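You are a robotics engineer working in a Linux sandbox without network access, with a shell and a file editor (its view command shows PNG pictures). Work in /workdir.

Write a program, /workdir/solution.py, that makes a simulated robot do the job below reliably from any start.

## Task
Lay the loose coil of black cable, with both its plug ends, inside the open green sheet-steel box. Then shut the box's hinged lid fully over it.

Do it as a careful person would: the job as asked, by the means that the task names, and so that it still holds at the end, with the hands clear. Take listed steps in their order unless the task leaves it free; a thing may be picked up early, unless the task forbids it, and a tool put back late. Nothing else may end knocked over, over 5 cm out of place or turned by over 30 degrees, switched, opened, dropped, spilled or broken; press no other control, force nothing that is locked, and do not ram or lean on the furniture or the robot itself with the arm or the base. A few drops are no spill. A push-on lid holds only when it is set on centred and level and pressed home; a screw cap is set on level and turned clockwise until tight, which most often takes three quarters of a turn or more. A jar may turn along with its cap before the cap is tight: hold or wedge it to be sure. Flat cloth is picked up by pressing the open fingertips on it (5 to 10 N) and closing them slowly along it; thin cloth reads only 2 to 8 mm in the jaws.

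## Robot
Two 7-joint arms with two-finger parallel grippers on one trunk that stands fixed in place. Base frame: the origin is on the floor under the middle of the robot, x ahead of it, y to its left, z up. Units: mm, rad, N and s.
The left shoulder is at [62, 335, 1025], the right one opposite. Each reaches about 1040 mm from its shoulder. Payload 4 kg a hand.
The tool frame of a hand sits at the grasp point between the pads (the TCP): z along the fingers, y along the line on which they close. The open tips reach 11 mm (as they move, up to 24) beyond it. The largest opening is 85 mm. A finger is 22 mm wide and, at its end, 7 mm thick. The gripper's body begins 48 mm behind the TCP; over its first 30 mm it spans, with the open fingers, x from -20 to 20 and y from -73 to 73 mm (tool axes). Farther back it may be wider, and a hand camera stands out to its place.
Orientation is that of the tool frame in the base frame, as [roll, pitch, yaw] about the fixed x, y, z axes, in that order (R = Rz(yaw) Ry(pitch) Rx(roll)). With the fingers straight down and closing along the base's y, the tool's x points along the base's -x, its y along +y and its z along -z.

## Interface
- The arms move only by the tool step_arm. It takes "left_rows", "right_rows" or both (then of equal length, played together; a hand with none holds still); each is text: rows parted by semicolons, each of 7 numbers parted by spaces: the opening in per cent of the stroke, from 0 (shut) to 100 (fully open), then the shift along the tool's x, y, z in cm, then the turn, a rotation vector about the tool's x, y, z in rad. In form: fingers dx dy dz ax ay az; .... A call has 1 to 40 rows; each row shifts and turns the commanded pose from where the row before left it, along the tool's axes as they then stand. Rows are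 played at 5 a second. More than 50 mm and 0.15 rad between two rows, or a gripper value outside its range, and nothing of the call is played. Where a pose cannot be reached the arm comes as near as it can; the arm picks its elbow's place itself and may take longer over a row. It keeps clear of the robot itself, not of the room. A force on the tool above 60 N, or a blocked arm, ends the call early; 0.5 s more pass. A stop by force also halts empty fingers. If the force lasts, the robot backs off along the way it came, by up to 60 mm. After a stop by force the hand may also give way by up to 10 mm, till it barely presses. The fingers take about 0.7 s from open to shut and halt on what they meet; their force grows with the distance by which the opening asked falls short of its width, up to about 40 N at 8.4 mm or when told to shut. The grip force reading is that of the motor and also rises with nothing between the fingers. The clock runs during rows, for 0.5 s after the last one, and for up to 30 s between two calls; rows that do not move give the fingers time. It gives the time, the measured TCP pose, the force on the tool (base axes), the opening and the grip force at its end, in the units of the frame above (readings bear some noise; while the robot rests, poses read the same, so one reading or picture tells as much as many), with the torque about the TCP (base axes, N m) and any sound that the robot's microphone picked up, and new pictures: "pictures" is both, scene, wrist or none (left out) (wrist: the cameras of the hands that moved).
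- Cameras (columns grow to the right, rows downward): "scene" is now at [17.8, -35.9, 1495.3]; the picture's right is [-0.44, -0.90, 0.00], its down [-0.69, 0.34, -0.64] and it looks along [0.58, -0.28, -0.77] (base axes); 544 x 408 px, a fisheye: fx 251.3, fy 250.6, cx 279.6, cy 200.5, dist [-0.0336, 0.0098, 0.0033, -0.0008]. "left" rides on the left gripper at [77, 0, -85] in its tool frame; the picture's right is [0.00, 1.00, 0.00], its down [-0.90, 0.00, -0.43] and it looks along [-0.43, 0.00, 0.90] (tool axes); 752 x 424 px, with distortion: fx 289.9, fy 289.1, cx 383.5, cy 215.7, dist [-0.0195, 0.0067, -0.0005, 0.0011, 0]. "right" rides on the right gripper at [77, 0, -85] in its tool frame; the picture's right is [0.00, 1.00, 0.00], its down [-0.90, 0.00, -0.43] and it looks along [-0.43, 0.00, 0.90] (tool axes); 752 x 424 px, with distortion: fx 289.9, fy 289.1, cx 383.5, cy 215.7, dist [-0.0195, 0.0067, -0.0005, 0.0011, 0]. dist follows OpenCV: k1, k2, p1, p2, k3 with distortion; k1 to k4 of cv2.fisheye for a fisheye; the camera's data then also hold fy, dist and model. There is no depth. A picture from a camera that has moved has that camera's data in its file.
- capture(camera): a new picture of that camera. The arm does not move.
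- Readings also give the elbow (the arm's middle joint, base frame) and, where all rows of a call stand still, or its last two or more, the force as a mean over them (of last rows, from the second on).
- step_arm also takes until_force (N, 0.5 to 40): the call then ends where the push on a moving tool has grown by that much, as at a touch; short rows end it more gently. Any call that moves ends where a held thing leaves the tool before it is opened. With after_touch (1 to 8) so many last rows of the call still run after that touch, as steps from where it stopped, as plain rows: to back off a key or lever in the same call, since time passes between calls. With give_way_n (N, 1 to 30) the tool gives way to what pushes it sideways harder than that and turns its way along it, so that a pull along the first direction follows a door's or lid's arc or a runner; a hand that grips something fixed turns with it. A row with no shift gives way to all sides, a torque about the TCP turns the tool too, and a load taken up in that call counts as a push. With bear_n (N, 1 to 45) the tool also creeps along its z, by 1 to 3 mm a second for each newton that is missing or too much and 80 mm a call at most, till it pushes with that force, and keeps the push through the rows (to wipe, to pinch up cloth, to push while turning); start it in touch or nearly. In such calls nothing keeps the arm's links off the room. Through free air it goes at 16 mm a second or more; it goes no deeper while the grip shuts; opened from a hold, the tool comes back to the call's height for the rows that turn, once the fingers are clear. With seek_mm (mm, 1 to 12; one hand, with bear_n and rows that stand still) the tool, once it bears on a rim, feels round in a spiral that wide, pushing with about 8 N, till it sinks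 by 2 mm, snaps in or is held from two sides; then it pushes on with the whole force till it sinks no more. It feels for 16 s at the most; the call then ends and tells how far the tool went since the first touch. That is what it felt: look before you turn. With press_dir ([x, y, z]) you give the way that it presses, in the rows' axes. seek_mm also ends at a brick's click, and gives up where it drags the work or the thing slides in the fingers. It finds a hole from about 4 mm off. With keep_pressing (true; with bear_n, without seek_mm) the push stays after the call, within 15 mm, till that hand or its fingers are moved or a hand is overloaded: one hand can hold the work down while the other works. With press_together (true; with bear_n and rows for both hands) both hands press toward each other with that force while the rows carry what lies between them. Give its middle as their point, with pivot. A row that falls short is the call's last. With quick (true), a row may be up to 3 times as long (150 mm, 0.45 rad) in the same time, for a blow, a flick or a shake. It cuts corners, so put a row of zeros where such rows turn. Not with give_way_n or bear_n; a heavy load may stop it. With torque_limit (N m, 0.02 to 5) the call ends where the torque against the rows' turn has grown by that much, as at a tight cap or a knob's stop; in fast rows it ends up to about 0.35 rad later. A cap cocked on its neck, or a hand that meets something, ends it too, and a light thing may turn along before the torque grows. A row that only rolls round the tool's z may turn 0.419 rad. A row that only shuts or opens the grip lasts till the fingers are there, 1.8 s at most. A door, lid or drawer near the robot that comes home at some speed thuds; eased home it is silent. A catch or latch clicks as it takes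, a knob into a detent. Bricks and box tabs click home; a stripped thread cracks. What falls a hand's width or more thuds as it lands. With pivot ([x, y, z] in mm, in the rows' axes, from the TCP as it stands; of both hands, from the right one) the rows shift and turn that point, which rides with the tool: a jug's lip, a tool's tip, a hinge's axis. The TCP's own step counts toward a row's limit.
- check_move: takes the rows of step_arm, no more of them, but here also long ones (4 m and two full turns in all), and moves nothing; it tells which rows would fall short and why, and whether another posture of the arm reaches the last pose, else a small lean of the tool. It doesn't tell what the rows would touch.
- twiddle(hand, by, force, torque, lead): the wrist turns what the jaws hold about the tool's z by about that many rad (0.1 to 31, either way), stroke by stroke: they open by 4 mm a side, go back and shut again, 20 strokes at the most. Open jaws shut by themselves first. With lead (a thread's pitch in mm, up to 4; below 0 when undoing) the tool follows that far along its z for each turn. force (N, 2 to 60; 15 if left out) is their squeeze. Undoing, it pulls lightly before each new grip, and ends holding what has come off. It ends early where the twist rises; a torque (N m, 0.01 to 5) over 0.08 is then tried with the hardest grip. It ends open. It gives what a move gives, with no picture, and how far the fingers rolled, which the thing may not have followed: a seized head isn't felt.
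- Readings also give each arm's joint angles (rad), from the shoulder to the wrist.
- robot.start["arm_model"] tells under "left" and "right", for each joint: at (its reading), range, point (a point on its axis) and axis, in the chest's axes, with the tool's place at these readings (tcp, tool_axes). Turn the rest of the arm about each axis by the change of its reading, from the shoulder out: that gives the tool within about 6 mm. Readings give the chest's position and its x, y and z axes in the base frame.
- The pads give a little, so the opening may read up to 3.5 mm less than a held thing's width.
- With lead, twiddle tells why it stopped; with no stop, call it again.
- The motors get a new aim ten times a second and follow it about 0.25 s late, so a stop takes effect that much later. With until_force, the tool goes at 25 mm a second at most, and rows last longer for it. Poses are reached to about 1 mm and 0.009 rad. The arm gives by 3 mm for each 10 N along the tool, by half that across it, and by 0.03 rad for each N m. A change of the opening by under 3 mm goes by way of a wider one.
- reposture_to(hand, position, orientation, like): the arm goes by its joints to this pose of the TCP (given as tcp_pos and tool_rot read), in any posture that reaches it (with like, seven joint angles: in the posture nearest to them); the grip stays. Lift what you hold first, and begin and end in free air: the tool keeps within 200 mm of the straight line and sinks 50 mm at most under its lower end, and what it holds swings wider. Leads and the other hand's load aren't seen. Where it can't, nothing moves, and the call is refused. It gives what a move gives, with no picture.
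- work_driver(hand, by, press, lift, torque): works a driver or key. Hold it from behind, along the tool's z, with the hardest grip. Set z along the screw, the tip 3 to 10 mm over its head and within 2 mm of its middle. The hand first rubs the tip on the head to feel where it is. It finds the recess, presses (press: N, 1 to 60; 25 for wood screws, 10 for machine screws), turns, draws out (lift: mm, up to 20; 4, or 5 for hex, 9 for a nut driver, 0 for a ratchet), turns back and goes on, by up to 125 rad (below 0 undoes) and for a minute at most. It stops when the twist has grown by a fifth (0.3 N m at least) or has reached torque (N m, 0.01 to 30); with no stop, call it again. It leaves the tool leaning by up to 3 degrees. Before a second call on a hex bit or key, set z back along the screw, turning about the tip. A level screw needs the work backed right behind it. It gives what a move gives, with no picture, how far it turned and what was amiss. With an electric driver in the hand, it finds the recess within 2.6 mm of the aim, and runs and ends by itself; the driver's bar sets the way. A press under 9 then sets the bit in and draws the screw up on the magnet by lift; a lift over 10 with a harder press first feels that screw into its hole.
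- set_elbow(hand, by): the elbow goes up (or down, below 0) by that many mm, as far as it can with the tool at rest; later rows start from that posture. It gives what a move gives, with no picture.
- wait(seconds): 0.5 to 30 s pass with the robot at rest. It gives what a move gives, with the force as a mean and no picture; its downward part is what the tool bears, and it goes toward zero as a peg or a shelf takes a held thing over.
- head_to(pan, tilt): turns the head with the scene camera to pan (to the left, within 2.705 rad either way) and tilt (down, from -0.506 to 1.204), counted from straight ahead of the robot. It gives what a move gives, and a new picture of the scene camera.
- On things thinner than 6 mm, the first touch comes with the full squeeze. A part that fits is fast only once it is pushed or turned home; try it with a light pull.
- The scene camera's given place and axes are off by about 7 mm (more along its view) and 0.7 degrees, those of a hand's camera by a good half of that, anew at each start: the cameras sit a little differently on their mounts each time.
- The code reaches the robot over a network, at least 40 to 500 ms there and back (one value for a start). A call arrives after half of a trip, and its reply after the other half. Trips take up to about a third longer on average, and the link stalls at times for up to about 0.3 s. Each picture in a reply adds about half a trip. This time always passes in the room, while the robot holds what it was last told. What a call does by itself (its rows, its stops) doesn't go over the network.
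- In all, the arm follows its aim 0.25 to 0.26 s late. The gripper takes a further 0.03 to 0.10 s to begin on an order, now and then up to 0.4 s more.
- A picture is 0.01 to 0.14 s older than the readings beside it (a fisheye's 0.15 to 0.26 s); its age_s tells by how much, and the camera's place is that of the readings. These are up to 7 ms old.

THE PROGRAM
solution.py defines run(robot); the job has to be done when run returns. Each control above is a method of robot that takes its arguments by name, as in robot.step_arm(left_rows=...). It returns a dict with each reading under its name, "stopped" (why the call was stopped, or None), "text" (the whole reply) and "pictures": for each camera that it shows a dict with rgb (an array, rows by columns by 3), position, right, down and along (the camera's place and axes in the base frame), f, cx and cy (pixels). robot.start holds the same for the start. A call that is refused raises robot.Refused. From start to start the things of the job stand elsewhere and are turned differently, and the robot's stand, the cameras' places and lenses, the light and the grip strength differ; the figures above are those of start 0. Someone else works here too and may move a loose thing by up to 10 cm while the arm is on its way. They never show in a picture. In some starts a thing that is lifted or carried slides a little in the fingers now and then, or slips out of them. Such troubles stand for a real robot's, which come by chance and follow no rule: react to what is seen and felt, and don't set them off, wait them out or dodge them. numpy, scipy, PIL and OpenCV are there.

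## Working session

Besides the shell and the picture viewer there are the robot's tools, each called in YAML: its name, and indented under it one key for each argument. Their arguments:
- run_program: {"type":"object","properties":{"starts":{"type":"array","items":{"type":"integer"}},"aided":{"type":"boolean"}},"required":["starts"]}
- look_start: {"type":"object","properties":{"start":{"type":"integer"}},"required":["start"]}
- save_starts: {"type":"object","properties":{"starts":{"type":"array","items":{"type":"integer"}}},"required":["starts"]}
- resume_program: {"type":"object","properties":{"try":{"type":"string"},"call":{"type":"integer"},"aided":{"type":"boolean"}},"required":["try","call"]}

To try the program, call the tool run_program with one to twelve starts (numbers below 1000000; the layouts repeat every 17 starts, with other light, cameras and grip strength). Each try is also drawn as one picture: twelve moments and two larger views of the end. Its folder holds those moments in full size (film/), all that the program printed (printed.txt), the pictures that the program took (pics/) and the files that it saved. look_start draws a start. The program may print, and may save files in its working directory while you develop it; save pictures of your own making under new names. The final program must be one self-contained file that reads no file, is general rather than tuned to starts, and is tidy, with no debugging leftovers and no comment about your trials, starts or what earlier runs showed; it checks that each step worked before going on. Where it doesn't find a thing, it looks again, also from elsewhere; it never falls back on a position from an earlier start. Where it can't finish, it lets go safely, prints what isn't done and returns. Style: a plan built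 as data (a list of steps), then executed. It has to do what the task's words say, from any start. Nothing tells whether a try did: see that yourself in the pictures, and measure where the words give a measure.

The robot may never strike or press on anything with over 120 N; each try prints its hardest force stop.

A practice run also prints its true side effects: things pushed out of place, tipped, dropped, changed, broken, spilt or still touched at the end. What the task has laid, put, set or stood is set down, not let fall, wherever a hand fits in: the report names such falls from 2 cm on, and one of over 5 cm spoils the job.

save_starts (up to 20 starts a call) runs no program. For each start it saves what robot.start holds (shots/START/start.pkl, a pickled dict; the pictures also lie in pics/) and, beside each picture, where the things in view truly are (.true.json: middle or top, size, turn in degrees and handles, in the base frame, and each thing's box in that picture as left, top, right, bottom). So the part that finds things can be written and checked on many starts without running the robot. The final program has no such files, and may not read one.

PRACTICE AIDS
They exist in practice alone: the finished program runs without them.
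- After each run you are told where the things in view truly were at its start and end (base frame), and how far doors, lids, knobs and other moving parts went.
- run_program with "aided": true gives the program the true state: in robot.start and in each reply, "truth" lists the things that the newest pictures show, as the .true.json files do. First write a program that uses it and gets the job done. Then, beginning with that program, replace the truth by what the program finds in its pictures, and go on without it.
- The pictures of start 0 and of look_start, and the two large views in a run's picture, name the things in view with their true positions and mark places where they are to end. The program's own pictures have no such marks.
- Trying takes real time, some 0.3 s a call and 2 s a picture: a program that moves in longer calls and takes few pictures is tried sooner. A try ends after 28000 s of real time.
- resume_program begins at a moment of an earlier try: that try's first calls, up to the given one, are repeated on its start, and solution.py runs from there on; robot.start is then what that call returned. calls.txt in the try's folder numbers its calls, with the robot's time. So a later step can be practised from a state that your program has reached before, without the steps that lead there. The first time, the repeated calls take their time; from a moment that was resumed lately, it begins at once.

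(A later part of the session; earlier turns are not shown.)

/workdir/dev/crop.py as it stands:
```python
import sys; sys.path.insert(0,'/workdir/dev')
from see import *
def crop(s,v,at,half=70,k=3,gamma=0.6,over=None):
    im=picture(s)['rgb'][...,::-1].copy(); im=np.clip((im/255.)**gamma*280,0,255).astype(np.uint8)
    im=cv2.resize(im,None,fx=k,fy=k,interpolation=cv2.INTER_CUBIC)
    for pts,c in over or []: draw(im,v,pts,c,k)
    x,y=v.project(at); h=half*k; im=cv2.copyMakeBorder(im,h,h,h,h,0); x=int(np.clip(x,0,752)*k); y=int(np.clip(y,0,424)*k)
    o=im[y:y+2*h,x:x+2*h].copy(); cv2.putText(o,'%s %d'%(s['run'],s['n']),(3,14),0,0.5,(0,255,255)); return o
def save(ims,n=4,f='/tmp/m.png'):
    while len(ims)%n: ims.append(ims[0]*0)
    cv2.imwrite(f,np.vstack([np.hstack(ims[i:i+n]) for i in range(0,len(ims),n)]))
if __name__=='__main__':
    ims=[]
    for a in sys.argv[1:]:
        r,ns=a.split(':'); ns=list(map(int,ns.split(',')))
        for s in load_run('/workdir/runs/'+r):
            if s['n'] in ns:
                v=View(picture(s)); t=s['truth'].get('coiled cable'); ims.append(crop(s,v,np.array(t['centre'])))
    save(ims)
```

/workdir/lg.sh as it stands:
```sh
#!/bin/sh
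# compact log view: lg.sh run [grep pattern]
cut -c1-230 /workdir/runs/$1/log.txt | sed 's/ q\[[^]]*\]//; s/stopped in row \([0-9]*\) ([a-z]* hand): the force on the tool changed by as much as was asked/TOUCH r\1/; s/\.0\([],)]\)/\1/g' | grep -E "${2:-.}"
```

```bash
cd /workdir && ./lg.sh 015_start27 | cut -c1-190 | head -150
```

```text
  1        find_box PIC scene ([577, -88, 828], -76, 57) ([693, -156, 817], -45) 105.0
  2        find_box PIC right ([577, -88, 828], -76, 57) ([693, -156, 817], -45) 105.0
  3        find_box PIC left ([577, -88, 828], -76, 57) ([693, -156, 817], -45) 105.0
      > locate_box [ 697.6 -157.3  771.2] yaw -44.9 lid 105.0 ERR [ 4.6 -1.3 -8.8] 2.3s
  4   82.3 find_box r [573, -71.8, 1111.5] w85.2 F[0, -1, 0.3]  
  5   95.5 find_box r [641.4, -196.6, 1110.8] w85.2 F[0.3, 0.3, -0.1]  
  6   96.6 find_box r [662.3, -195.3, 1060.3] w85.2 F[0.2, 0.2, 0.7]  
  7        find_box PIC right ([577, -88, 828], -76, 57) ([693, -156, 817], -45) 105.0
      > fit_box score 0.55 [ 693.2 -150.   779.8] yaw -45.9 lid 105.0 ERR [ 0.2  6.  -0.2] 0.8s
  8        find_cable PIC right ([577, -88, 828], -76, 57) ([693, -156, 817], -45) 105.0
      > locate_cable score 0.51 coil 0.44 plugs 0.18 at [ 889.9 -362.4  786.8] yaw 71 tilt 0 ERR [ 312.9 -274.4  -41.2] 147 1.7s
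  9  105.0 find_cable r [529.6, 83.8, 1013.4] w85.2 F[0.4, -0.5, -0.2]  
 10        find_cable PIC right ([577, -88, 828], -76, 57) ([693, -156, 817], -45) 105.0
      > locate_cable score 0.73 coil 0.63 plugs 0.17 at [564.7 -63.1 786.8] yaw 144 tilt 0 ERR [-12.3  24.9 -41.2] -140 1.8s
 11  110.4 find_cable r [622.1, -71.5, 1015.9] w85.2 F[0.4, -0.3, -0.5]  
 12        find_cable PIC right ([577, -88, 828], -76, 57) ([693, -156, 817], -45) 105.0
      > locate_cable score 0.51 coil 0.45 plugs 0.15 at [807.9 194.9 786.8] yaw 28 tilt 0 ERR [230.9 282.9 -41.2] 104 1.8s
 13  115.3 find_cable r [682.7, -161.1, 1017.3] w85.2 F[-0.6, -0.1, -0.2]  
 14        find_cable PIC right ([577, -88, 828], -76, 57) ([693, -156, 817], -45) 105.0
      > locate_cable score 0.48 coil 0.35 plugs 0.37 at [ 709.7 -190.3  789.8] yaw 130 tilt 0 ERR [ 132.7 -102.3  -38.2] -154 1.8s
 15  122.7 find_cable r [376.1, 172.7, 1016] w85.2 F[0.6, 0.5, -0.9]  
 16        find_cable PIC right ([577, -88, 828], -76, 57) ([693, -156, 783], -45) 105.0
      > locate_cable score 0.51 coil 0.42 plugs 0.22 at [254.3  84.5 786.8] yaw 47 tilt 0 ERR [-322.7  172.5  -41.2] 123 1.9s
 17  128.2 find_cable r [341, 114.8, 1118.5] w85.2 F[-0.6, -0.2, 0.1]  
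 18  132.6 find_cable r [373.6, -499.9, 1140.7] w85.2 F[0, 0.6, 0.1]  
 19  136.3 find_cable l [679.7, 227.7, 1015.7] w85.1 F[0.1, -1.1, -0.2]  
 20        find_cable PIC left ([577, -88, 828], -76, 57) ([693, -156, 783], -45) 105.0
      > locate_cable score 0.45 coil 0.35 plugs 0.29 at [986.6 179.2 786.8] yaw -48 tilt 0 ERR [409.6 267.2 -41.2] 28 1.9s
 21  141.8 find_cable l [580.5, 244.3, 1119.1] w85.1 F[0.6, -0.6, -0.4]  
 22  144.2 find_cable l [373.4, 500, 1139.8] w85.1 F[0, 0.8, 0.6]  
 23  146.9 find_cable r [445.8, -250.8, 1016.2] w85.2 F[-0.4, 0.2, 0]  
 24        find_cable PIC right ([577, -88, 828], -76, 57) ([693, -156, 817], -45) 105.0
      > locate_cable score 0.43 coil 0.37 plugs 0.18 at [ 316.6 -272.5  786.8] yaw 67 tilt 0 ERR [-260.4 -184.5  -41.2] 143 1.7s
 25  154.0 find_cable r [744.8, -430.9, 1007.7] w85.2 F[-0.2, 0.2, -0.4]  
 26        find_cable PIC right ([577, -88, 828], -76, 57) ([693, -156, 817], -45) 105.0
      > locate_cable score 0.42 coil 0.33 plugs 0.24 at [ 726.2 -141.3  789.8] yaw 7 tilt 0 ERR [149.2 -53.3 -38.2] 83 1.7s
 27  162.6 find_cable r [529.4, 81.2, 1013] w85.2 F[-0.1, 0.2, -0.8]  
 28        find_cable PIC right ([577, -88, 828], -76, 57) ([693, -156, 817], -45) 105.0
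      > locate_cable score 0.52 coil 0.41 plugs 0.26 at [789.1 168.  786.8] yaw -49 tilt 0 ERR [212.1 256.  -41.2] 27 1.7s
 29  168.5 find_cable r [463.9, 23.7, 1120.4] w85.2 F[0.5, -0.2, 0.5]  
 30  180.2 find_cable r [425.2, 54.5, 1119.6] w85.2 F[-0.5, -0.8, -0.5]  
 31  182.6 find_cable r [468.7, 131.7, 1000.4] w85.2 F[-0.8, -0.2, 0.4]  
 32        find_cable PIC right ([577, -88, 828], -76, 57) ([693, -156, 817], -45) 105.0
 33  186.7 find_cable r [451.4, 82.4, 1000.1] w85.2 F[-1.1, 0.4, -0.3]  
 34        find_cable PIC right ([577, -88, 828], -76, 57) ([693, -156, 817], -45) 105.0
 35  189.9 find_cable r [450.6, 81.5, 1120.4] w85.2 F[0, 0.1, 0.8]  
 36  203.4 find_cable r [518.2, 2.1, 1119.7] w85.2 F[0.6, 0.1, 0.1]  
 37  204.8 find_cable r [517.2, 1.5, 998.7] w85.2 F[-0.9, 0.2, 0.8]  
 38        find_cable PIC right ([577, -88, 828], -76, 57) ([693, -156, 817], -45) 105.0
      > locate_cable score 0.39 coil 0.32 plugs 0.23 at [799.3 173.1 786.8] yaw -36 tilt 0 ERR [222.3 261.1 -41.2] 40 6.1s
      > locate_cable score 0.49 coil 0.37 plugs 0.30 at [561.6 -67.1 849.5] yaw -66 tilt 27 ERR [-15.4  20.9  21.5] 10 36.3s
      > plan_transfer right around 180 lean 0.12 BENCH turn 0.5 goal tilt 0.00 1.1s
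 39  236.6 reach_for_cable r [518.6, 1.4, 1121.8] w85.2 F[-0.3, -0.2, 1.1]  
 40  251.5 reach_for_cable r [487.6, -54.1, 1119.5] w85.2 F[0.3, -0.1, 0.4]  
 41  253.5 reach_for_cable r [544.1, -13.9, 947.5] w36.6 F[0.4, 0.6, -0.6]  
 42        reach_for_cable PIC right ([577, -88, 828], -76, 57) ([693, -156, 817], -45) 105.0
      > follow_cable score 0.77 coil 0.53 plugs 0.45 at [573.7 -79.8 835.6] yaw -75 tilt 47 ERR [-3.3  8.2  7.6] 1 2.9s
Could not reach for the cable: the cable no longer lies where it was seen.
 43        find_cable PIC right ([577, -88, 828], -76, 57) ([693, -156, 817], -45) 105.0
      > locate_cable score 0.79 coil 0.67 plugs 0.18 at [594.1 -96.5 786.8] yaw -64 tilt 0 ERR [ 17.1  -8.5 -41.2] 12 1.7s
 44  263.0 find_cable r [556.6, -51.5, 1015.5] w84.6 F[0.1, -0.2, 0.2]  
 45        find_cable PIC right ([577, -88, 828], -76, 57) ([693, -156, 817], -45) 105.0
      > locate_cable score 0.78 coil 0.61 plugs 0.28 at [597.5 -95.6 786.8] yaw -57 tilt 0 ERR [ 20.5  -7.6 -41.2] 19 2.0s
 46  269.2 find_cable r [512.2, 13, 999.9] w84.6 F[0.3, -1.2, 0.4]  
 47        find_cable PIC right ([577, -88, 828], -76, 57) ([693, -156, 817], -45) 105.0
 48  272.6 find_cable r [479.3, -29, 1000.8] w84.6 F[0.9, 0.4, 1]  
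 49        find_cable PIC right ([577, -88, 828], -76, 57) ([693, -156, 817], -45) 105.0
 50  275.6 find_cable r [480, -28.5, 1119.2] w84.6 F[-0.2, -0.4, -0.2]  
 51  287.9 find_cable r [527.1, -124.2, 1120] w84.6 F[-0.7, -1, -0.1]  
 52  289.3 find_cable r [525.8, -120.5, 999.8] w84.6 F[-0.5, 0.1, -0.4]  
 53        find_cable PIC right ([577, -88, 828], -76, 57) ([693, -156, 817], -45) 105.0
      > locate_cable score 0.43 coil 0.37 plugs 0.19 at [576.5 -63.2 786.8] yaw 123 tilt 0 ERR [ -0.5  24.8 -41.2] -161 5.4s
      > locate_cable score 0.99 coil 0.64 plugs 0.55 at [577.5 -84.1 833.3] yaw -79 tilt 54 ERR [0.5 3.9 5.3] -3 23.5s
      > plan_transfer right around 180 lean 0.50 BENCH turn 0.9 goal tilt 0.00 0.5s
 54  321.0 reach_for_cable r [527.6, -120.2, 1121.7] w84.6 F[0, -0.1, 0.5]  
 55  335.5 reach_for_cable r [507.8, -16, 1119.7] w84.6 F[-1.2, 0.2, 0.7]  
 56  337.5 reach_for_cable r [508.3, -16.3, 931.4] w36.5 F[0.6, -1.3, 0.5]  
 57        reach_for_cable PIC right ([577, -88, 828], -76, 57) ([693, -156, 817], -45) 105.0
      > follow_cable score 0.97 coil 0.64 plugs 0.52 at [577.4 -84.3 832.4] yaw -78 tilt 54 ERR [0.4 3.7 4.4] -2 2.2s
 58  342.4 pinch_cable r [549.8, -42.4, 833.4] w36.5 F[-0.4, 0.8, 0]  
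 59        pinch_cable PIC right ([577, -88, 828], -76, 57) ([693, -156, 817], -45) 105.0
      > follow_cable score 0.87 coil 0.59 plugs 0.49 at [578.7 -84.7 832. ] yaw -78 tilt 52 ERR [1.7 3.3 4. ] -2 3.1s
 60  348.8 pinch_cable r [562.5, -47, 815.7] w36.5 F[-0.2, -1.4, -1.1]  
 61  350.6 pinch_cable r [562.5, -46.6, 816.1] w0.1 F[-1.9, -0.4, 1]  
Could not pinch the coil: the cable is not in the fingers.
 62  352.5 let_go r [562.5, -46.6, 815.2] w32.0 F[0.5, -0.3, 1.1]  
 63  353.7 let_go r [536, -31.7, 867.7] w32.0 F[0.1, 0, -1]  
 64        find_cable PIC right ([576, -92, 830], -94, 60) ([693, -156, 817], -45) 105.0
      > locate_cable score 0.43 coil 0.37 plugs 0.19 at [580.3 -73.7 786.8] yaw 134 tilt 0 ERR [  4.3  18.3 -43.2] -132 1.7s
 65  359.2 find_cable r [579, -71.9, 1015.6] w85.2 F[0.8, 0, 0.1]  
 66        find_cable PIC right ([576, -92, 830], -94, 60) ([693, -156, 817], -45) 105.0
      > locate_cable score 0.59 coil 0.47 plugs 0.26 at [ 595.7 -100.4  786.8] yaw -76 tilt 0 ERR [ 19.7  -8.4 -43.2] 18 1.1s
 67  364.1 find_cable r [534.6, -5.3, 999.9] w85.2 F[0.3, 0.2, -0.6]  
 68        find_cable PIC right ([576, -92, 830], -94, 60) ([693, -156, 817], -45) 105.0
 69  367.2 find_cable r [500.9, -47.6, 1000.1] w85.2 F[-1.2, 0.7, 0.2]  
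 70        find_cable PIC right ([576, -92, 830], -94, 60) ([693, -156, 817], -45) 105.0
 71  370.0 find_cable r [499.8, -47.6, 1120.9] w85.2 F[0.6, -0.1, 0.1]  
 72  382.4 find_cable r [544.5, -143.1, 1120] w85.2 F[0.1, 0.3, 0.3]  
 73  383.9 find_cable r [546.7, -144.9, 1002.2] w85.2 F[-0.5, 0.2, -0.4]  
 74        find_cable PIC right ([576, -92, 830], -94, 60) ([693, -156, 817], -45) 105.0
      > locate_cable score 0.44 coil 0.35 plugs 0.25 at [803.8 170.  786.8] yaw -41 tilt 0 ERR [227.8 262.  -43.2] 53 3.9s
      > locate_cable score 0.88 coil 0.58 plugs 0.51 at [577.7 -88.3 835.1] yaw -98 tilt 58 ERR [1.7 3.7 5.1] -4 22.7s
      > plan_transfer right around 179 lean 0.50 BENCH turn 1.0 goal tilt 0.00 0.5s
 75  413.1 reach_for_cable r [544.9, -144.1, 1119] w85.2 F[-0.9, -0.5, -0.3]  
 76  427.2 reach_for_cable r [505.4, -38.8, 1119.4] w85.2 F[-0.6, 0.1, -0.3]  
 77  429.2 reach_for_cable r [544.8, 6.9, 936.5] w36.8 F[0.3, 0.3, 0.8]  
 78        reach_for_cable PIC right ([576, -92, 830], -94, 60) ([693, -156, 817], -45) 105.0
      > follow_cable score 0.90 coil 0.61 plugs 0.48 at [577.8 -88.8 831.8] yaw -98 tilt 60 ERR [1.8 3.2 1.8] -4 2.6s
 79  434.9 pinch_cable r [566.8, -43.5, 827.5] w36.5 F[-0.5, 0.1, -0.5]  
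 80        pinch_cable PIC right ([576, -92, 830], -94, 60) ([693, -156, 817], -45) 105.0
      > follow_cable score 0.82 coil 0.55 plugs 0.48 at [579.3 -90.4 831.5] yaw -98 tilt 58 ERR [3.3 1.6 1.5] -4 2.6s
 81  440.5 pinch_cable r [578.3, -47.1, 813.1] w36.8 F[0.1, 0.1, -0.1]  
 82  442.3 pinch_cable r [578.1, -46.8, 813] w13.1 F[0.1, 1.2, 0.5]  
 83  443.3 lift_cable r [577.7, -47.3, 833.6] w12.9 F[-0.5, -0.1, 0]  
 84  448.0 carry_cable r [520.9, 83.5, 833.5] w12.3 F[0.7, 0, -0.3]  
 85  449.7 set_cable_down r [522, 81.3, 823.7] w12.3 F[-0.2, 0.7, -1.3] TOUCH r5 
Could not set the cable down: the cable met something on its way down.
 86  461.5 let_go r [577, -45.1, 837.6] w12.3 F[0.5, 0.1, -0.6]  
 87  463.1 let_go r [578.1, -46.2, 816.8] w12.6 F[-0.9, 0, 3.4]  
 88  464.9 let_go r [577.5, -45.1, 815.6] w31.6 F[0, -0.1, -0.4]  
 89  466.2 let_go r [561.6, -17, 864.8] w31.6 F[-0.2, 0.3, -0.7]  
 90        find_cable PIC right ([585, -89, 831], -86, 65) ([693, -156, 817], -45) 105.0
      > locate_cable score 0.58 coil 0.48 plugs 0.22 at [618.  -77.5 786.8] yaw 27 tilt 0 ERR [ 33.   11.5 -44.2] 113 1.4s
 91  470.9 find_cable r [579.3, -77.7, 1018] w84.9 F[-0.1, 0, -1.9]  
 92        find_cable PIC right ([585, -89, 831], -86, 65) ([693, -156, 817], -45) 105.0
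      > locate_cable score 0.57 coil 0.48 plugs 0.19 at [804.1 202.3 786.8] yaw 64 tilt 0 ERR [219.1 291.3 -44.2] 150 2.1s
 93  477.4 find_cable r [541.3, -9.1, 1000.2] w84.9 F[-0.5, -0.1, 0.6]  
 94        find_cable PIC right ([585, -89, 831], -86, 65) ([693, -156, 817], -45) 105.0
 95  480.6 find_cable r [506.6, -51.4, 997.7] w84.9 F[-0.4, 1.6, 0.3]  
 96        find_cable PIC right ([585, -89, 831], -86, 65) ([693, -156, 817], -45) 105.0
 97  483.4 find_cable r [505.3, -51.6, 1120.4] w84.9 F[0.1, 0.2, -0.6]  
 98  496.0 find_cable r [548.4, -146.4, 1120.1] w84.9 F[-0.6, 0.3, 0]  
 99  497.4 find_cable r [549.6, -145.6, 999.8] w84.9 F[0, 0.6, 0.2]  
100        find_cable PIC right ([585, -89, 831], -86, 65) ([693, -156, 817], -45) 105.0
      > locate_cable score 0.38 coil 0.33 plugs 0.16 at [ 731.  -139.4  789.8] yaw -35 tilt 0 ERR [146.  -50.4 -41.2] 51 5.5s
      > locate_cable score 0.88 coil 0.57 plugs 0.54 at [585.7 -86.3 835.9] yaw -91 tilt 64 ERR [0.7 2.7 4.9] -5 27.4s
      > plan_transfer right around 124 lean 0.50 BENCH turn 0.9 goal tilt 0.17 1.3s
101  529.2 reach_for_cable r [549.2, -145.3, 1120.8] w84.9 F[-0.3, 0.6, 0.3]  
102  540.8 reach_for_cable r [515.9, -51.3, 1119.8] w84.9 F[0.4, -0.3, -0.5]  
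103  542.8 reach_for_cable r [572.4, 5.1, 947.9] w36.0 F[0.7, 0.6, 1.1]  
104        reach_for_cable PIC right ([585, -89, 831], -86, 65) ([693, -156, 817], -45) 105.0
      > follow_cable score 0.93 coil 0.61 plugs 0.52 at [585.7 -86.3 834.8] yaw -90 tilt 65 ERR [0.7 2.7 3.8] -4 3.0s
105  549.0 pinch_cable r [596.2, -38.9, 847] w36.0 F[-0.3, -0.3, 0.3]  
106        pinch_cable PIC right ([585, -89, 831], -86, 65) ([693, -156, 817], -45) 105.0
      > follow_cable score 0.86 coil 0.58 plugs 0.48 at [585.7 -86.2 835.6] yaw -90 tilt 64 ERR [0.7 2.8 4.6] -4 2.6s
107  555.0 pinch_cable r [602, -48.5, 828.2] w36.0 F[0.2, 1.2, -0.7]  
108  556.6 pinch_cable r [601.8, -48.5, 828.8] w14.8 F[0, 0.8, -0.1]  
109  557.4 lift_cable r [601.9, -48.7, 849.3] w14.8 F[0.1, -0.6, -0.7]  
110  561.9 carry_cable r [539.9, 79, 830.7] w14.8 F[0.1, -0.1, 0]  
111  564.0 set_cable_down r [540.5, 78.6, 810.1] w14.8 F[0.8, 1.1, 0.4] TOUCH r8 
```

View /workdir/runs/015_start27/film.png

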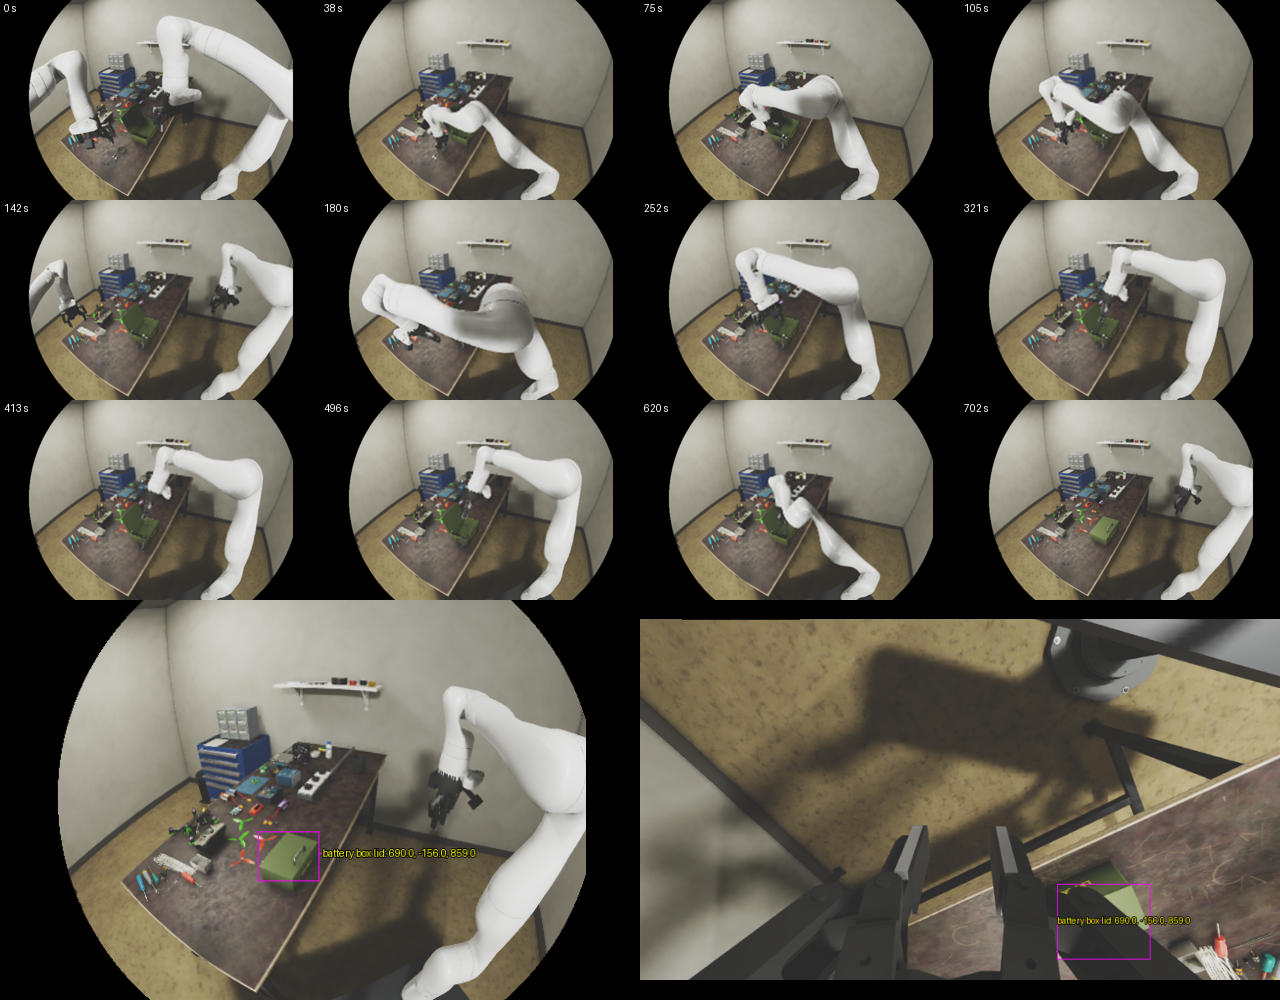

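resume_program:
  try: "runs/010_start19"
  call: 38
  aided: true

```text
start 19: the program ran to its end; ended at 598 s after 134 calls; force stops 0; side effects: none; picture: runs/016_start19/film.png
truly, at the start (base frame, mm): coiled cable middle [456.0, 166.0, 787.0], turned 30.0 degrees; steel battery box top [658.0, -120.0, 783.0], turned -45.0 degrees; battery box lid middle [724.0, -54.0, 927.0], turned to 105.0 degrees (shut 0.0, open 105.0)
truly, at the end (base frame, mm): battery box lid middle [677.0, -144.0, 859.0], turned to -0.0 degrees (shut 0.0, open 105.0)
truly, parts that move: battery box lid turns from 0 (shut) to 105 (open) degrees: 105 at the start, -0 to 105 on the way, -0 at the end; transmitter model wheel turns from 0 (shut) to 360 (open) degrees: -0 at the start, -0 to -0 on the way, -0 at the end; pitch stick turns from 0 (shut) to 24 (open) degrees: -0.1 at the start, -0.1 to -0.1 on the way, -0.1 at the end; roll stick turns from 0 (shut) to 22 (open) degrees: -0 at the start, -0 to -0 on the way, -0 at the end; arm switch turns from -16 (shut) to 16 (open) degrees: -16 at the start, -16 to -16 on the way, -16 at the end; beeper switch turns from -16 (shut) to 16 (open) degrees: -16 at the start, -16 to -16 on the way, -16 at the end
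Could not set the cable down: the cable met something on its way down.
Could not set the cable down: the cable met something on its way down.
Could not set the cable down: the cable met something on its way down.
126 ease_lid_home ['heard: thud']
The cable lies in the box and the lid is shut.
```

resume_program:
  try: "runs/010_start23"
  call: 38
  aided: true

```text
start 23: the program ran to its end; ended at 433 s after 95 calls; force stops 0; side effects: none; picture: runs/017_start23/film.png
truly, at the start (base frame, mm): coiled cable middle [395.0, 48.0, 787.0], turned 59.0 degrees; steel battery box top [693.0, -156.0, 783.0], turned -45.0 degrees; battery box lid middle [759.0, -89.0, 927.0], turned to 105.0 degrees (shut 0.0, open 105.0)
truly, at the end (base frame, mm): battery box lid middle [694.0, -157.0, 859.0], turned to -0.0 degrees (shut 0.0, open 105.0)
truly, parts that move: battery box lid turns from 0 (shut) to 105 (open) degrees: 105 at the start, -0 to 105 on the way, -0 at the end; beeper switch turns from -16 (shut) to 16 (open) degrees: -16 at the start, -16 to -16 on the way, -16 at the end; transmitter model wheel turns from 0 (shut) to 360 (open) degrees: -0 at the start, -0 to -0 on the way, -0 at the end; pitch stick turns from 0 (shut) to 24 (open) degrees: -0.1 at the start, -0.1 to -0.1 on the way, -0.1 at the end; roll stick turns from 0 (shut) to 22 (open) degrees: -0 at the start, -0 to -0 on the way, -0 at the end; arm switch turns from -16 (shut) to 16 (open) degrees: -16 at the start, -16 to -16 on the way, -16 at the end; transmitter select key slides from 0 (shut) to 1 (open) mm: -0 at the start, -0 to -0 on the way, -0 at the end
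Could not see the whole cable inside the box: it is not in the box yet.
The cable lies in the box and the lid is shut.
```

resume_program:
  try: "runs/010_start20"
  call: 42
  aided: true

```text
start 20: the program ran to its end; ended at 235 s after 39 calls; force stops 0; side effects: usb cable was dropped, not set down; coiled cable was let fall 9 cm into its place; picture: runs/018_start20/film.png
truly, at the start (base frame, mm): coiled cable middle [379.0, 93.0, 787.0], turned 143.0 degrees; steel battery box top [693.0, -85.0, 783.0], turned -45.0 degrees; battery box lid middle [759.0, -19.0, 927.0], turned to 105.0 degrees (shut 0.0, open 105.0)
truly, at the end (base frame, mm): battery box lid middle [692.0, -86.0, 859.0], turned to -0.0 degrees (shut 0.0, open 105.0)
truly, parts that move: battery box lid turns from 0 (shut) to 105 (open) degrees: 105 at the start, -0 to 105 on the way, -0 at the end; pitch stick turns from 0 (shut) to 24 (open) degrees: -0.1 at the start, -0.1 to -0.1 on the way, -0.1 at the end; arm switch turns from -16 (shut) to 16 (open) degrees: -16 at the start, -16 to -16 on the way, -16 at the end
Could not pinch the coil: the cable no longer lies where it was seen.
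The cable fell into the box and can't be laid anew; it is left as it lies.
The cable lies in the box and the lid is shut.
```

```bash
cd /workdir && ./lg.sh 018_start20 | cut -c1-190 | head -70
```

```text
  1        find_box PIC scene ([667, -59, 791], -40, 0) ([693, -85, 817], -45) 105.0
  2        find_box PIC right ([667, -59, 791], -40, 0) ([693, -85, 817], -45) 105.0
  3        find_box PIC left ([667, -59, 791], -40, 0) ([693, -85, 817], -45) 105.0
      > locate_box [714.3 -67.4 759.1] yaw -46.4 lid 105.0 ERR [ 21.3  17.6 -20.9] 2.0s
  4   95.9 find_box r [552.5, -96.7, 1098.5] w84.9 F[-0.2, -0.3, 0.5]  
  5  108.8 find_box r [616.3, -135.3, 1099.4] w84.9 F[0.5, -0.1, -0.2]  
  6  110.2 find_box r [694.4, -114.1, 1047.2] w84.9 F[0.1, 0.2, -0.5]  
  7        find_box PIC right ([667, -59, 791], -40, 0) ([693, -85, 817], -45) 105.0
      > fit_box score 0.59 [693.1 -87.  778.9] yaw -44.3 lid 105.0 ERR [ 0.1 -2.  -1.1] 0.8s
  8        find_cable PIC right ([667, -59, 791], -40, 0) ([693, -85, 817], -45) 105.0
      > locate_cable score 0.58 coil 0.38 plugs 0.53 at [670.1 -58.1 788.9] yaw -45 tilt 0 ERR [ 3.1  0.9 -2.1] -5 1.8s
  9  119.0 find_cable r [518.8, 138.9, 1015.1] w84.9 F[0.1, 0.3, -0.4]  
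 10        find_cable PIC right ([667, -59, 791], -40, 0) ([693, -85, 817], -45) 105.0
      > locate_cable score 0.46 coil 0.37 plugs 0.24 at [827.6 282.8 785.9] yaw 31 tilt 0 ERR [160.6 341.8  -5.1] 71 1.9s
 11  128.5 find_cable r [619.1, -17.1, 1016] w84.9 F[0.1, 0, -0.8]  
 12        find_cable PIC right ([667, -59, 791], -40, 0) ([693, -85, 817], -45) 105.0
      > locate_cable score 0.62 coil 0.46 plugs 0.36 at [670.1 -57.2 788.9] yaw -42 tilt 0 ERR [ 3.1  1.8 -2.1] -2 1.7s
      > plan_transfer right around 316 lean 0.12 AGAIN turn 0.0 goal tilt 0.00 4.5s
 13  139.9 reach_for_cable r [667, -78.4, 884.7] w36.5 F[1.1, -0.9, -0.4]  
 14        reach_for_cable PIC right ([667, -59, 791], -40, 0) ([693, -85, 817], -45) 105.0
      > follow_cable score 0.72 coil 0.47 plugs 0.54 at [667.2 -57.5 788.9] yaw -43 tilt 0 ERR [ 0.2  1.5 -2.1] -3 0.7s
 15  143.7 pinch_cable r [658.3, -76.9, 833.6] w36.5 F[-0.6, 0.4, 0.8]  
 16        pinch_cable PIC right ([667, -59, 791], -40, 0) ([693, -85, 817], -45) 105.0
      > follow_cable score 0.46 coil 0.31 plugs 0.46 at [668.8 -58.1 788.9] yaw -41 tilt 0 ERR [ 1.8  0.9 -2.1] -1 0.7s
Could not pinch the coil: the cable no longer lies where it was seen.
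 17  147.5 let_go r [665, -80.7, 893.7] w36.5 F[0.7, -0.2, -0.4]  
 18        find_cable PIC right ([667, -59, 791], -40, 0) ([693, -85, 817], -45) 105.0
      > locate_cable score 0.73 coil 0.46 plugs 0.58 at [667.5 -57.7 788.9] yaw -42 tilt 0 ERR [ 0.5  1.3 -2.1] -2 1.8s
      > plan_transfer None 4.6s
The cable fell into the box and can't be laid anew; it is left as it lies.
 19        check_cable PIC right ([667, -59, 791], -40, 0) ([693, -85, 817], -45) 105.0
      > locate_cable score 0.71 coil 0.46 plugs 0.55 at [667.3 -57.9 788.9] yaw -42 tilt 0 ERR [ 0.3  1.1 -2.1] -2 1.1s
 20  160.6 reach_for_handle r [522.3, -130.8, 1120] w36.5 F[-0.2, 0, -0.3]  
 21  163.6 reach_for_handle r [373.4, -500.2, 1140.4] w36.5 F[0.6, -0.2, 0.4]  
 22  179.3 reach_for_handle l [688.9, 173.1, 1118.2] w85.1 F[0.3, -0.1, 0.7]  
 23  181.3 reach_for_handle l [686.8, 172.7, 946.2] w50.2 F[0.4, 0, -0.3]  
 24        reach_for_handle PIC left ([667, -59, 791], -40, 0) ([693, -85, 817], -45) 105.0
      > fit_box score 0.52 [693.8 -84.7 778.8] yaw -45.4 lid 105.3 ERR [ 0.8  0.3 -1.2] 0.7s
 25  184.7 reach_for_handle l [730.8, 101.3, 952.7] w50.2 F[-0.3, 0.3, -0.3]  
 26        reach_for_handle PIC left ([667, -59, 791], -40, 0) ([693, -85, 817], -45) 105.0
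      > fit_box score 0.51 [694.  -84.6 778.4] yaw -45.2 lid 105.2 ERR [ 1.   0.4 -1.6] 1.1s
 27  188.2 reach_for_handle l [749.8, 60.5, 957.1] w50.2 F[1, 1, -0.6]  
 28  190.5 grip_handle l [762.8, 31.9, 959.4] w50.2 F[0, -0.6, 0.3]  
 29  192.4 grip_handle l [763.3, 32.5, 960.3] w8.0 F[-0.2, 0.3, 0.7]  
 30  200.8 lower_lid l [642.2, -88.1, 898.5] w8.0 F[1, 1.1, -0.8]  
 31  208.1 ease_lid_home l [638.4, -92.3, 887.4] w8.0 F[-0.4, 0.5, -0.1] TOUCH r33 
 32  210.7 ease_lid_home l [639.2, -92, 886.3] w32.2 F[0.3, 0.5, 0.9]  
 33  212.4 ease_lid_home l [589.3, -40.4, 979] w32.2 F[-0.9, 0, 0]  
 34  214.3 look_at_lid l [588, -41.3, 1119.4] w32.2 F[0.9, -1.1, -0.4]  
 35  221.1 look_at_lid l [632.5, -22.9, 1118.6] w32.2 F[1.3, 0.4, 0.4]  
 36  222.3 look_at_lid l [633, -24.2, 1039.4] w85.0 F[0.3, -0.2, -0.1]  
 37        look_at_lid PIC left ([668, -58, 791], -40, 0) ([694, -84, 817], -45) -0.0
      > fit_lid [693.5 -85.2 778.4] yaw -44.8 lid 0.2 ERR [-0.5 -1.2 -1.6] 5.6s
 38  231.1 clear_hands l [632.9, -22.4, 1119.1] w85.0 F[0.2, -0.7, 0]  
 39  234.7 clear_hands l [373.3, 500, 1140.8] w85.0 F[0.4, -0.5, -0.3]  
The cable lies in the box and the lid is shut.
```

```bash
cd /workdir && ./lg.sh 016_start19 'Could|>|set_cable|let_go|pinch|lift|carry' | cut -c1-170 | head -120
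```

```text
      > locate_box [ 657.9 -120.   775.9] yaw 315.0 lid 105.0 ERR [-0.1  0.  -4.1] 2.2s
      > fit_box score 0.59 [ 659.1 -121.   776.8] yaw 315.8 lid 105.0 ERR [ 1.1 -1.  -3.2] 0.8s
      > locate_cable score 0.37 coil 0.27 plugs 0.36 at [943.3 -94.5 783.8] yaw -21 tilt 0 ERR [396.3 -74.5 -38.2] 52 1.6s
      > locate_cable score 0.77 coil 0.64 plugs 0.20 at [568.2 -14.7 783.8] yaw -21 tilt 0 ERR [ 21.2   5.3 -38.2] 52 1.8s
      > locate_cable score 0.44 coil 0.38 plugs 0.15 at [554.8  19.5 783.8] yaw 36 tilt 0 ERR [  7.8  39.5 -38.2] 109 1.7s
      > locate_cable score 0.50 coil 0.42 plugs 0.18 at [ 859.3 -371.7  783.8] yaw -71 tilt 0 ERR [ 312.3 -351.7  -38.2] 2 1.1s
      > locate_cable score 0.50 coil 0.43 plugs 0.16 at [228.3  96.4 783.8] yaw 94 tilt 0 ERR [-318.7  116.4  -38.2] 167 1.3s
      > locate_cable score 0.46 coil 0.35 plugs 0.32 at [681.3 504.9 783.8] yaw 15 tilt 0 ERR [134.3 524.9 -38.2] 88 1.2s
      > locate_cable score 0.57 coil 0.44 plugs 0.28 at [390.2 -78.  783.8] yaw -34 tilt 0 ERR [-156.8  -58.   -38.2] 39 1.1s
      > locate_cable score 0.41 coil 0.36 plugs 0.15 at [ 709.2 -136.9  786.8] yaw 13 tilt 0 ERR [ 162.2 -116.9  -35.2] 86 1.3s
      > locate_cable score 0.96 coil 0.82 plugs 0.18 at [561.3 -27.  783.8] yaw -59 tilt 0 ERR [ 14.3  -7.  -38.2] 14 1.8s
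      > locate_cable score 0.52 coil 0.47 plugs 0.12 at [534.5  -3.  783.8] yaw 162 tilt 0 ERR [-12.5  17.  -38.2] -125 4.9s
      > locate_cable score 1.08 coil 0.75 plugs 0.44 at [547.8 -19.2 824. ] yaw -76 tilt 43 ERR [0.8 0.8 2. ] -3 29.3s
      > plan_transfer right around 180 lean 0.30 BENCH turn 0.8 goal tilt 0.00 0.9s
      > follow_cable score 1.10 coil 0.75 plugs 0.47 at [547.8 -19.3 824.1] yaw -75 tilt 43 ERR [0.8 0.7 2.1] -2 3.0s
 43  250.9 pinch_cable r [528.6, 24.4, 831.5] w36.6 F[1.2, -0.6, -0.1]  
 44        pinch_cable PIC right ([547, -20, 822], -73, 44) ([658, -120, 817], -45) 105.0
      > follow_cable score 1.06 coil 0.72 plugs 0.48 at [547.7 -19.3 824. ] yaw -76 tilt 44 ERR [0.7 0.7 2. ] -3 2.2s
 45  256.4 pinch_cable r [534.5, 19.5, 809] w36.6 F[0.4, 0.4, 0.1]  
 46  258.1 pinch_cable r [534.3, 19.8, 809.2] w18.4 F[-0.4, 0.6, 0.7]  
 47  259.1 lift_cable r [533.3, 19.3, 827.3] w16.7 F[-2.1, -0.3, 0.4]  
 48  262.7 carry_cable r [470.5, 105.3, 826] w15.5 F[0.7, -1, 1.4]  
 49  264.3 set_cable_down r [468, 104.3, 816.7] w15.5 F[0.3, -1.3, -0.4] TOUCH r5 
Could not set the cable down: the cable met something on its way down.
 50  274.2 let_go r [535.7, 20.5, 815.5] w14.0 F[-1.8, -0.8, 8.5]  
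 51  276.2 let_go r [535.6, 20.3, 815.1] w32.0 F[-0.2, 0.8, -0.4]  
 52  277.4 let_go r [521, 29.4, 867.5] w32.0 F[-0.7, 0.6, 0.2]  
      > locate_cable score 0.50 coil 0.45 plugs 0.11 at [571.9 -34.7 783.8] yaw -87 tilt 0 ERR [ 17.9 -14.7 -36.2] -23 1.7s
      > locate_cable score 0.96 coil 0.76 plugs 0.25 at [566.9 -23.2 783.8] yaw -53 tilt 0 ERR [ 12.9  -3.2 -36.2] 11 1.8s
      > locate_cable score 0.60 coil 0.56 plugs 0.08 at [532.3   2.6 806.8] yaw 154 tilt 0 ERR [-21.7  22.6 -13.2] -142 6.3s
      > locate_cable score 1.17 coil 0.73 plugs 0.60 at [554.3 -19.2 822.5] yaw -66 tilt 38 ERR [0.3 0.8 2.5] -2 35.0s
      > plan_transfer right around 180 lean 0.30 BENCH turn 0.7 goal tilt 0.00 1.0s
      > follow_cable score 1.18 coil 0.74 plugs 0.60 at [554.2 -19.2 822.5] yaw -66 tilt 38 ERR [0.2 0.8 2.5] -2 2.4s
 68  361.9 pinch_cable r [529.9, 23.5, 834.5] w36.5 F[0.7, 0, -0.7]  
 69        pinch_cable PIC right ([554, -20, 820], -64, 40) ([665, -128, 817], -43) 105.0
      > follow_cable score 1.12 coil 0.70 plugs 0.59 at [553.8 -19.3 822.5] yaw -65 tilt 39 ERR [-0.2  0.7  2.5] -1 2.5s
 70  367.9 pinch_cable r [532.4, 19.5, 809.4] w36.5 F[0.9, -0.8, 1.4]  
 71  369.6 pinch_cable r [532.1, 19.7, 808.5] w17.8 F[0.6, 1.2, 0]  
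 72  370.4 lift_cable r [530.7, 20.2, 825] w16.4 F[-0.5, 1.9, 0.9]  
 73  373.9 carry_cable r [465.4, 105.8, 825.2] w15.4 F[-0.4, 0.9, 2.4]  
 74  375.4 set_cable_down r [462.6, 105.3, 817.2] w16.1 F[-0.2, 0.3, -0.1] TOUCH r4 
Could not set the cable down: the cable met something on its way down.
 75  384.9 let_go r [532.2, 19.6, 815.8] w15.0 F[-1.2, -0.5, 9.4]  
 76  387.1 let_go r [532.1, 19.5, 816] w32.2 F[0.8, 0.4, 0.3]  
 77  388.7 let_go r [514.6, 28.6, 867.4] w32.2 F[-0.8, -0.4, -0.3]  
      > locate_cable score 1.01 coil 0.74 plugs 0.37 at [555.1 -25.5 783.8] yaw -75 tilt 0 ERR [ 5.1 -0.5 -3.2] -2 1.1s
      > plan_transfer right around 210 lean 0.00 IN turn 3.1 goal tilt 0.00 4.1s
      > follow_cable score 1.18 coil 0.82 plugs 0.45 at [549.8 -27.  783.8] yaw -75 tilt 0 ERR [-0.2 -2.  -3.2] -2 0.4s
 81  403.4 pinch_cable r [523.7, 14.1, 826.4] w36.2 F[0.1, -0.2, 1]  
 82        pinch_cable PIC right ([550, -25, 787], -73, 0) ([679, -140, 817], -42) 105.0
      > follow_cable score 0.88 coil 0.66 plugs 0.33 at [550.8 -25.7 783.8] yaw -75 tilt 0 ERR [ 0.8 -0.7 -3.2] -2 0.5s
 83  407.3 pinch_cable r [523.2, 12.2, 803] w36.2 F[0.8, -0.8, 0.3] TOUCH r9 
 84  408.1 pinch_cable r [523.4, 12.3, 805.2] w36.2 F[0.5, -0.4, -0.5]  
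 85  409.9 pinch_cable r [523.4, 12.3, 805.2] w14.0 F[-0.3, -0.1, -0.5]  
 86  411.5 lift_cable r [523.2, 14, 902.6] w14.0 F[-0.6, 0.8, 0.1]  
 87  419.7 carry_cable r [562.5, -43.2, 901.7] w14.0 F[0, 0.3, 0.2]  
      > fit_box score 0.38 [ 683.4 -140.8  776.8] yaw 321.2 lid 105.0 ERR [ 4.4  0.2 -3.2] 0.8s
      > fit_cable score 1.14 coil 0.71 plugs 0.60 at [535.   -4.2 882.5] yaw 104 tilt 4 ERR [-2.  -0.2 -1.5] -1 0.7s
 89  430.7 set_cable_down r [673.3, -147.8, 893.2] w14.0 F[-0.8, 1, -0.5]  
 90  432.6 set_cable_down r [672, -146.7, 877.3] w14.0 F[-0.1, 0.6, -0.3] TOUCH r6 
Could not set the cable down: the cable met something on its way down.
 91  446.3 let_go r [520.1, 27.9, 900.2] w14.0 F[0.6, -0.3, 0.4]  
 92  454.9 let_go r [531, 30.8, 900.6] w14.0 F[0.3, 0.3, -0.1]  
 93  462.0 let_go r [525, 13.3, 806.1] w14.0 F[-2, -1.1, 5.2]  
 94  464.3 let_go r [525, 13.3, 806.1] w31.8 F[-0.8, 1, -0.3]  
 95  465.4 let_go r [523.9, 11.4, 864.2] w31.8 F[-0.6, 0.6, 0.6]  
      > locate_cable score 1.13 coil 0.79 plugs 0.43 at [550.7 -29.1 783.8] yaw -78 tilt 0 ERR [ 0.7 -2.1 -3.2] -3 1.9s
      > plan_transfer right around 181 lean 0.12 IN turn 2.5 goal tilt 0.00 4.6s
      > follow_cable score 1.21 coil 0.81 plugs 0.49 at [549.8 -28.5 783.8] yaw -77 tilt 0 ERR [-0.2 -1.5 -3.2] -2 0.6s
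101  484.0 pinch_cable r [534.7, 12.9, 831.1] w36.1 F[0.1, 1.1, 1.3]  
102        pinch_cable PIC right ([550, -27, 787], -75, 0) ([679, -141, 817], -41) 105.0
      > follow_cable score 1.02 coil 0.70 plugs 0.47 at [548.6 -28.8 783.8] yaw -77 tilt 0 ERR [-1.4 -1.8 -3.2] -2 0.7s
103  488.5 pinch_cable r [536.5, 16.4, 805.5] w36.1 F[-0.5, 1, 1] TOUCH r9 
104  489.3 pinch_cable r [537.4, 16.2, 808.5] w36.1 F[0.3, 0.1, -0.2]  
105  491.1 pinch_cable r [537.4, 16.4, 808.6] w14.8 F[-0.2, -0.5, 0.2]  
106  492.7 lift_cable r [538.3, 16.1, 906.7] w14.2 F[-0.6, 1.2, -0.3]  
107  499.5 carry_cable r [567.2, -30.5, 903.4] w14.2 F[-0.8, -0.4, -0.2]  
      > fit_box score 0.43 [ 678.9 -144.1  776.8] yaw 318.8 lid 105.0 ERR [-0.1 -3.1 -3.2] 0.8s
      > fit_cable score 1.16 coil 0.72 plugs 0.63 at [531.6  -1.1 880.8] yaw 138 tilt 1 ERR [-0.4 -2.1 -0.2] 1 0.5s
109  510.6 set_cable_down r [684.1, -141.6, 906.5] w14.2 F[-0.4, -0.1, 0]  
110  516.3 set_cable_down r [687.3, -143.6, 817.2] w16.6 F[2.5, -1.9, 0.1] TOUCH r26 
111  517.0 set_cable_down r [687.1, -143, 817.5] w16.6 F[1.8, -1.3, -0.5]  
112  518.6 set_cable_down r [686.9, -142.8, 818.5] w32.6 F[-1, 0.1, -0.8]  
113  520.2 set_cable_down r [686.5, -140.3, 916.5] w32.6 F[0.7, 0.3, 0.4]  
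      > locate_cable score 0.99 coil 0.68 plugs 0.45 at [ 651.2 -118.2  786.8] yaw 142 tilt 0 ERR [ 0.2 -0.2 -4.2] -0 1.6s
      > fit_box score 0.59 [ 678.4 -142.5  780.6] yaw 318.5 lid 103.9 ERR [ 0.4 -2.5  0.6] 0.5s
      > fit_box score 0.56 [ 677.5 -142.   783. ] yaw 318.3 lid 105.2 ERR [-0.5 -2.   3. ] 0.8s
      > fit_lid [ 681.4 -140.8  783. ] yaw 318.9 lid 0.6 ERR [2.4 1.2 3. ] 4.1s
```

```bash
cd /workdir && cat dev/stats.py | head -40; cat dev/t1.py | head -40
```

```text
import re,sys,glob,collections,numpy as np
S=collections.defaultdict(list)
for d in sorted(sum((glob.glob('/workdir/runs/%s_*'%a) for a in sys.argv[1:]),[])):
    step=''; k=0
    for l in open(d+'/log.txt'):
        m=re.match(r'\s*\d+\s+(\w+) PIC',l)
        if m: step=m[1]
        m=re.match(r'\s+> (\w+) score ([-\d.]+)(?: coil ([-\d.]+) plugs ([-\d.]+))?',l)
        if m:
            e=re.search(r'ERR \[(.*?)\]',l); err=np.linalg.norm(np.array(e[1].split(),float)[:2]) if e else 0
            S[step,m[1],'ok' if err<20 else 'FALSE'].append([float(x or 0) for x in m.groups()[1:]]+[err])
        m=re.match(r'\s+> fit_lid.* lid ([-\d.]+)',l)
        if m: S['lid','',''].append([float(m[1]),0,0,0])
np.set_printoptions(precision=2,suppress=True)
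for k,v in S.items(): v=np.array(v); print(k,len(v),'min',v.min(0),'max',v.max(0))
import sys; sys.path.insert(0,'/workdir/dev')
from crop import *
ims=[]
r=sys.argv[1]; ns=list(map(int,sys.argv[2].split(',')))
for s,v,c in views_of(load_run('/workdir/runs/'+r)):
    if s['n'] in ns:
        box=Box(*s['box']); T=true_cable(s); t=s['truth']['coiled cable']
        g=locate_cable([v],box,T[:3,3],60,FLAT); C=g.cable
        o=[]
        for flip in (0,np.pi):
            T0=T.copy(); T0[2,3]=box.floor(T[:3,3])+7
            h=follow_cable([v],box,T0@pose(turn=X*flip)); o.append('%.2f %.2f yawerr %.0f'%(h.coil,h.plugs,np.degrees(wrapped(heading(h.cable)-heading(T)))))
        print(s['n'],c.shift,'found %.2f %.2f flip %d yawerr %.0f'%(g.coil,g.plugs,C[2,2]<0,np.degrees(wrapped(heading(C)-heading(T)))),o)
        ims.append(crop(s,v,np.array(t['centre']),half=130,k=2,gamma=0.7,over=[(apply(C,np.hstack([COIL_WIRE[:,:64],PLUG_WIRE])[0]),(0,255,255))]))
save(ims,3)
```

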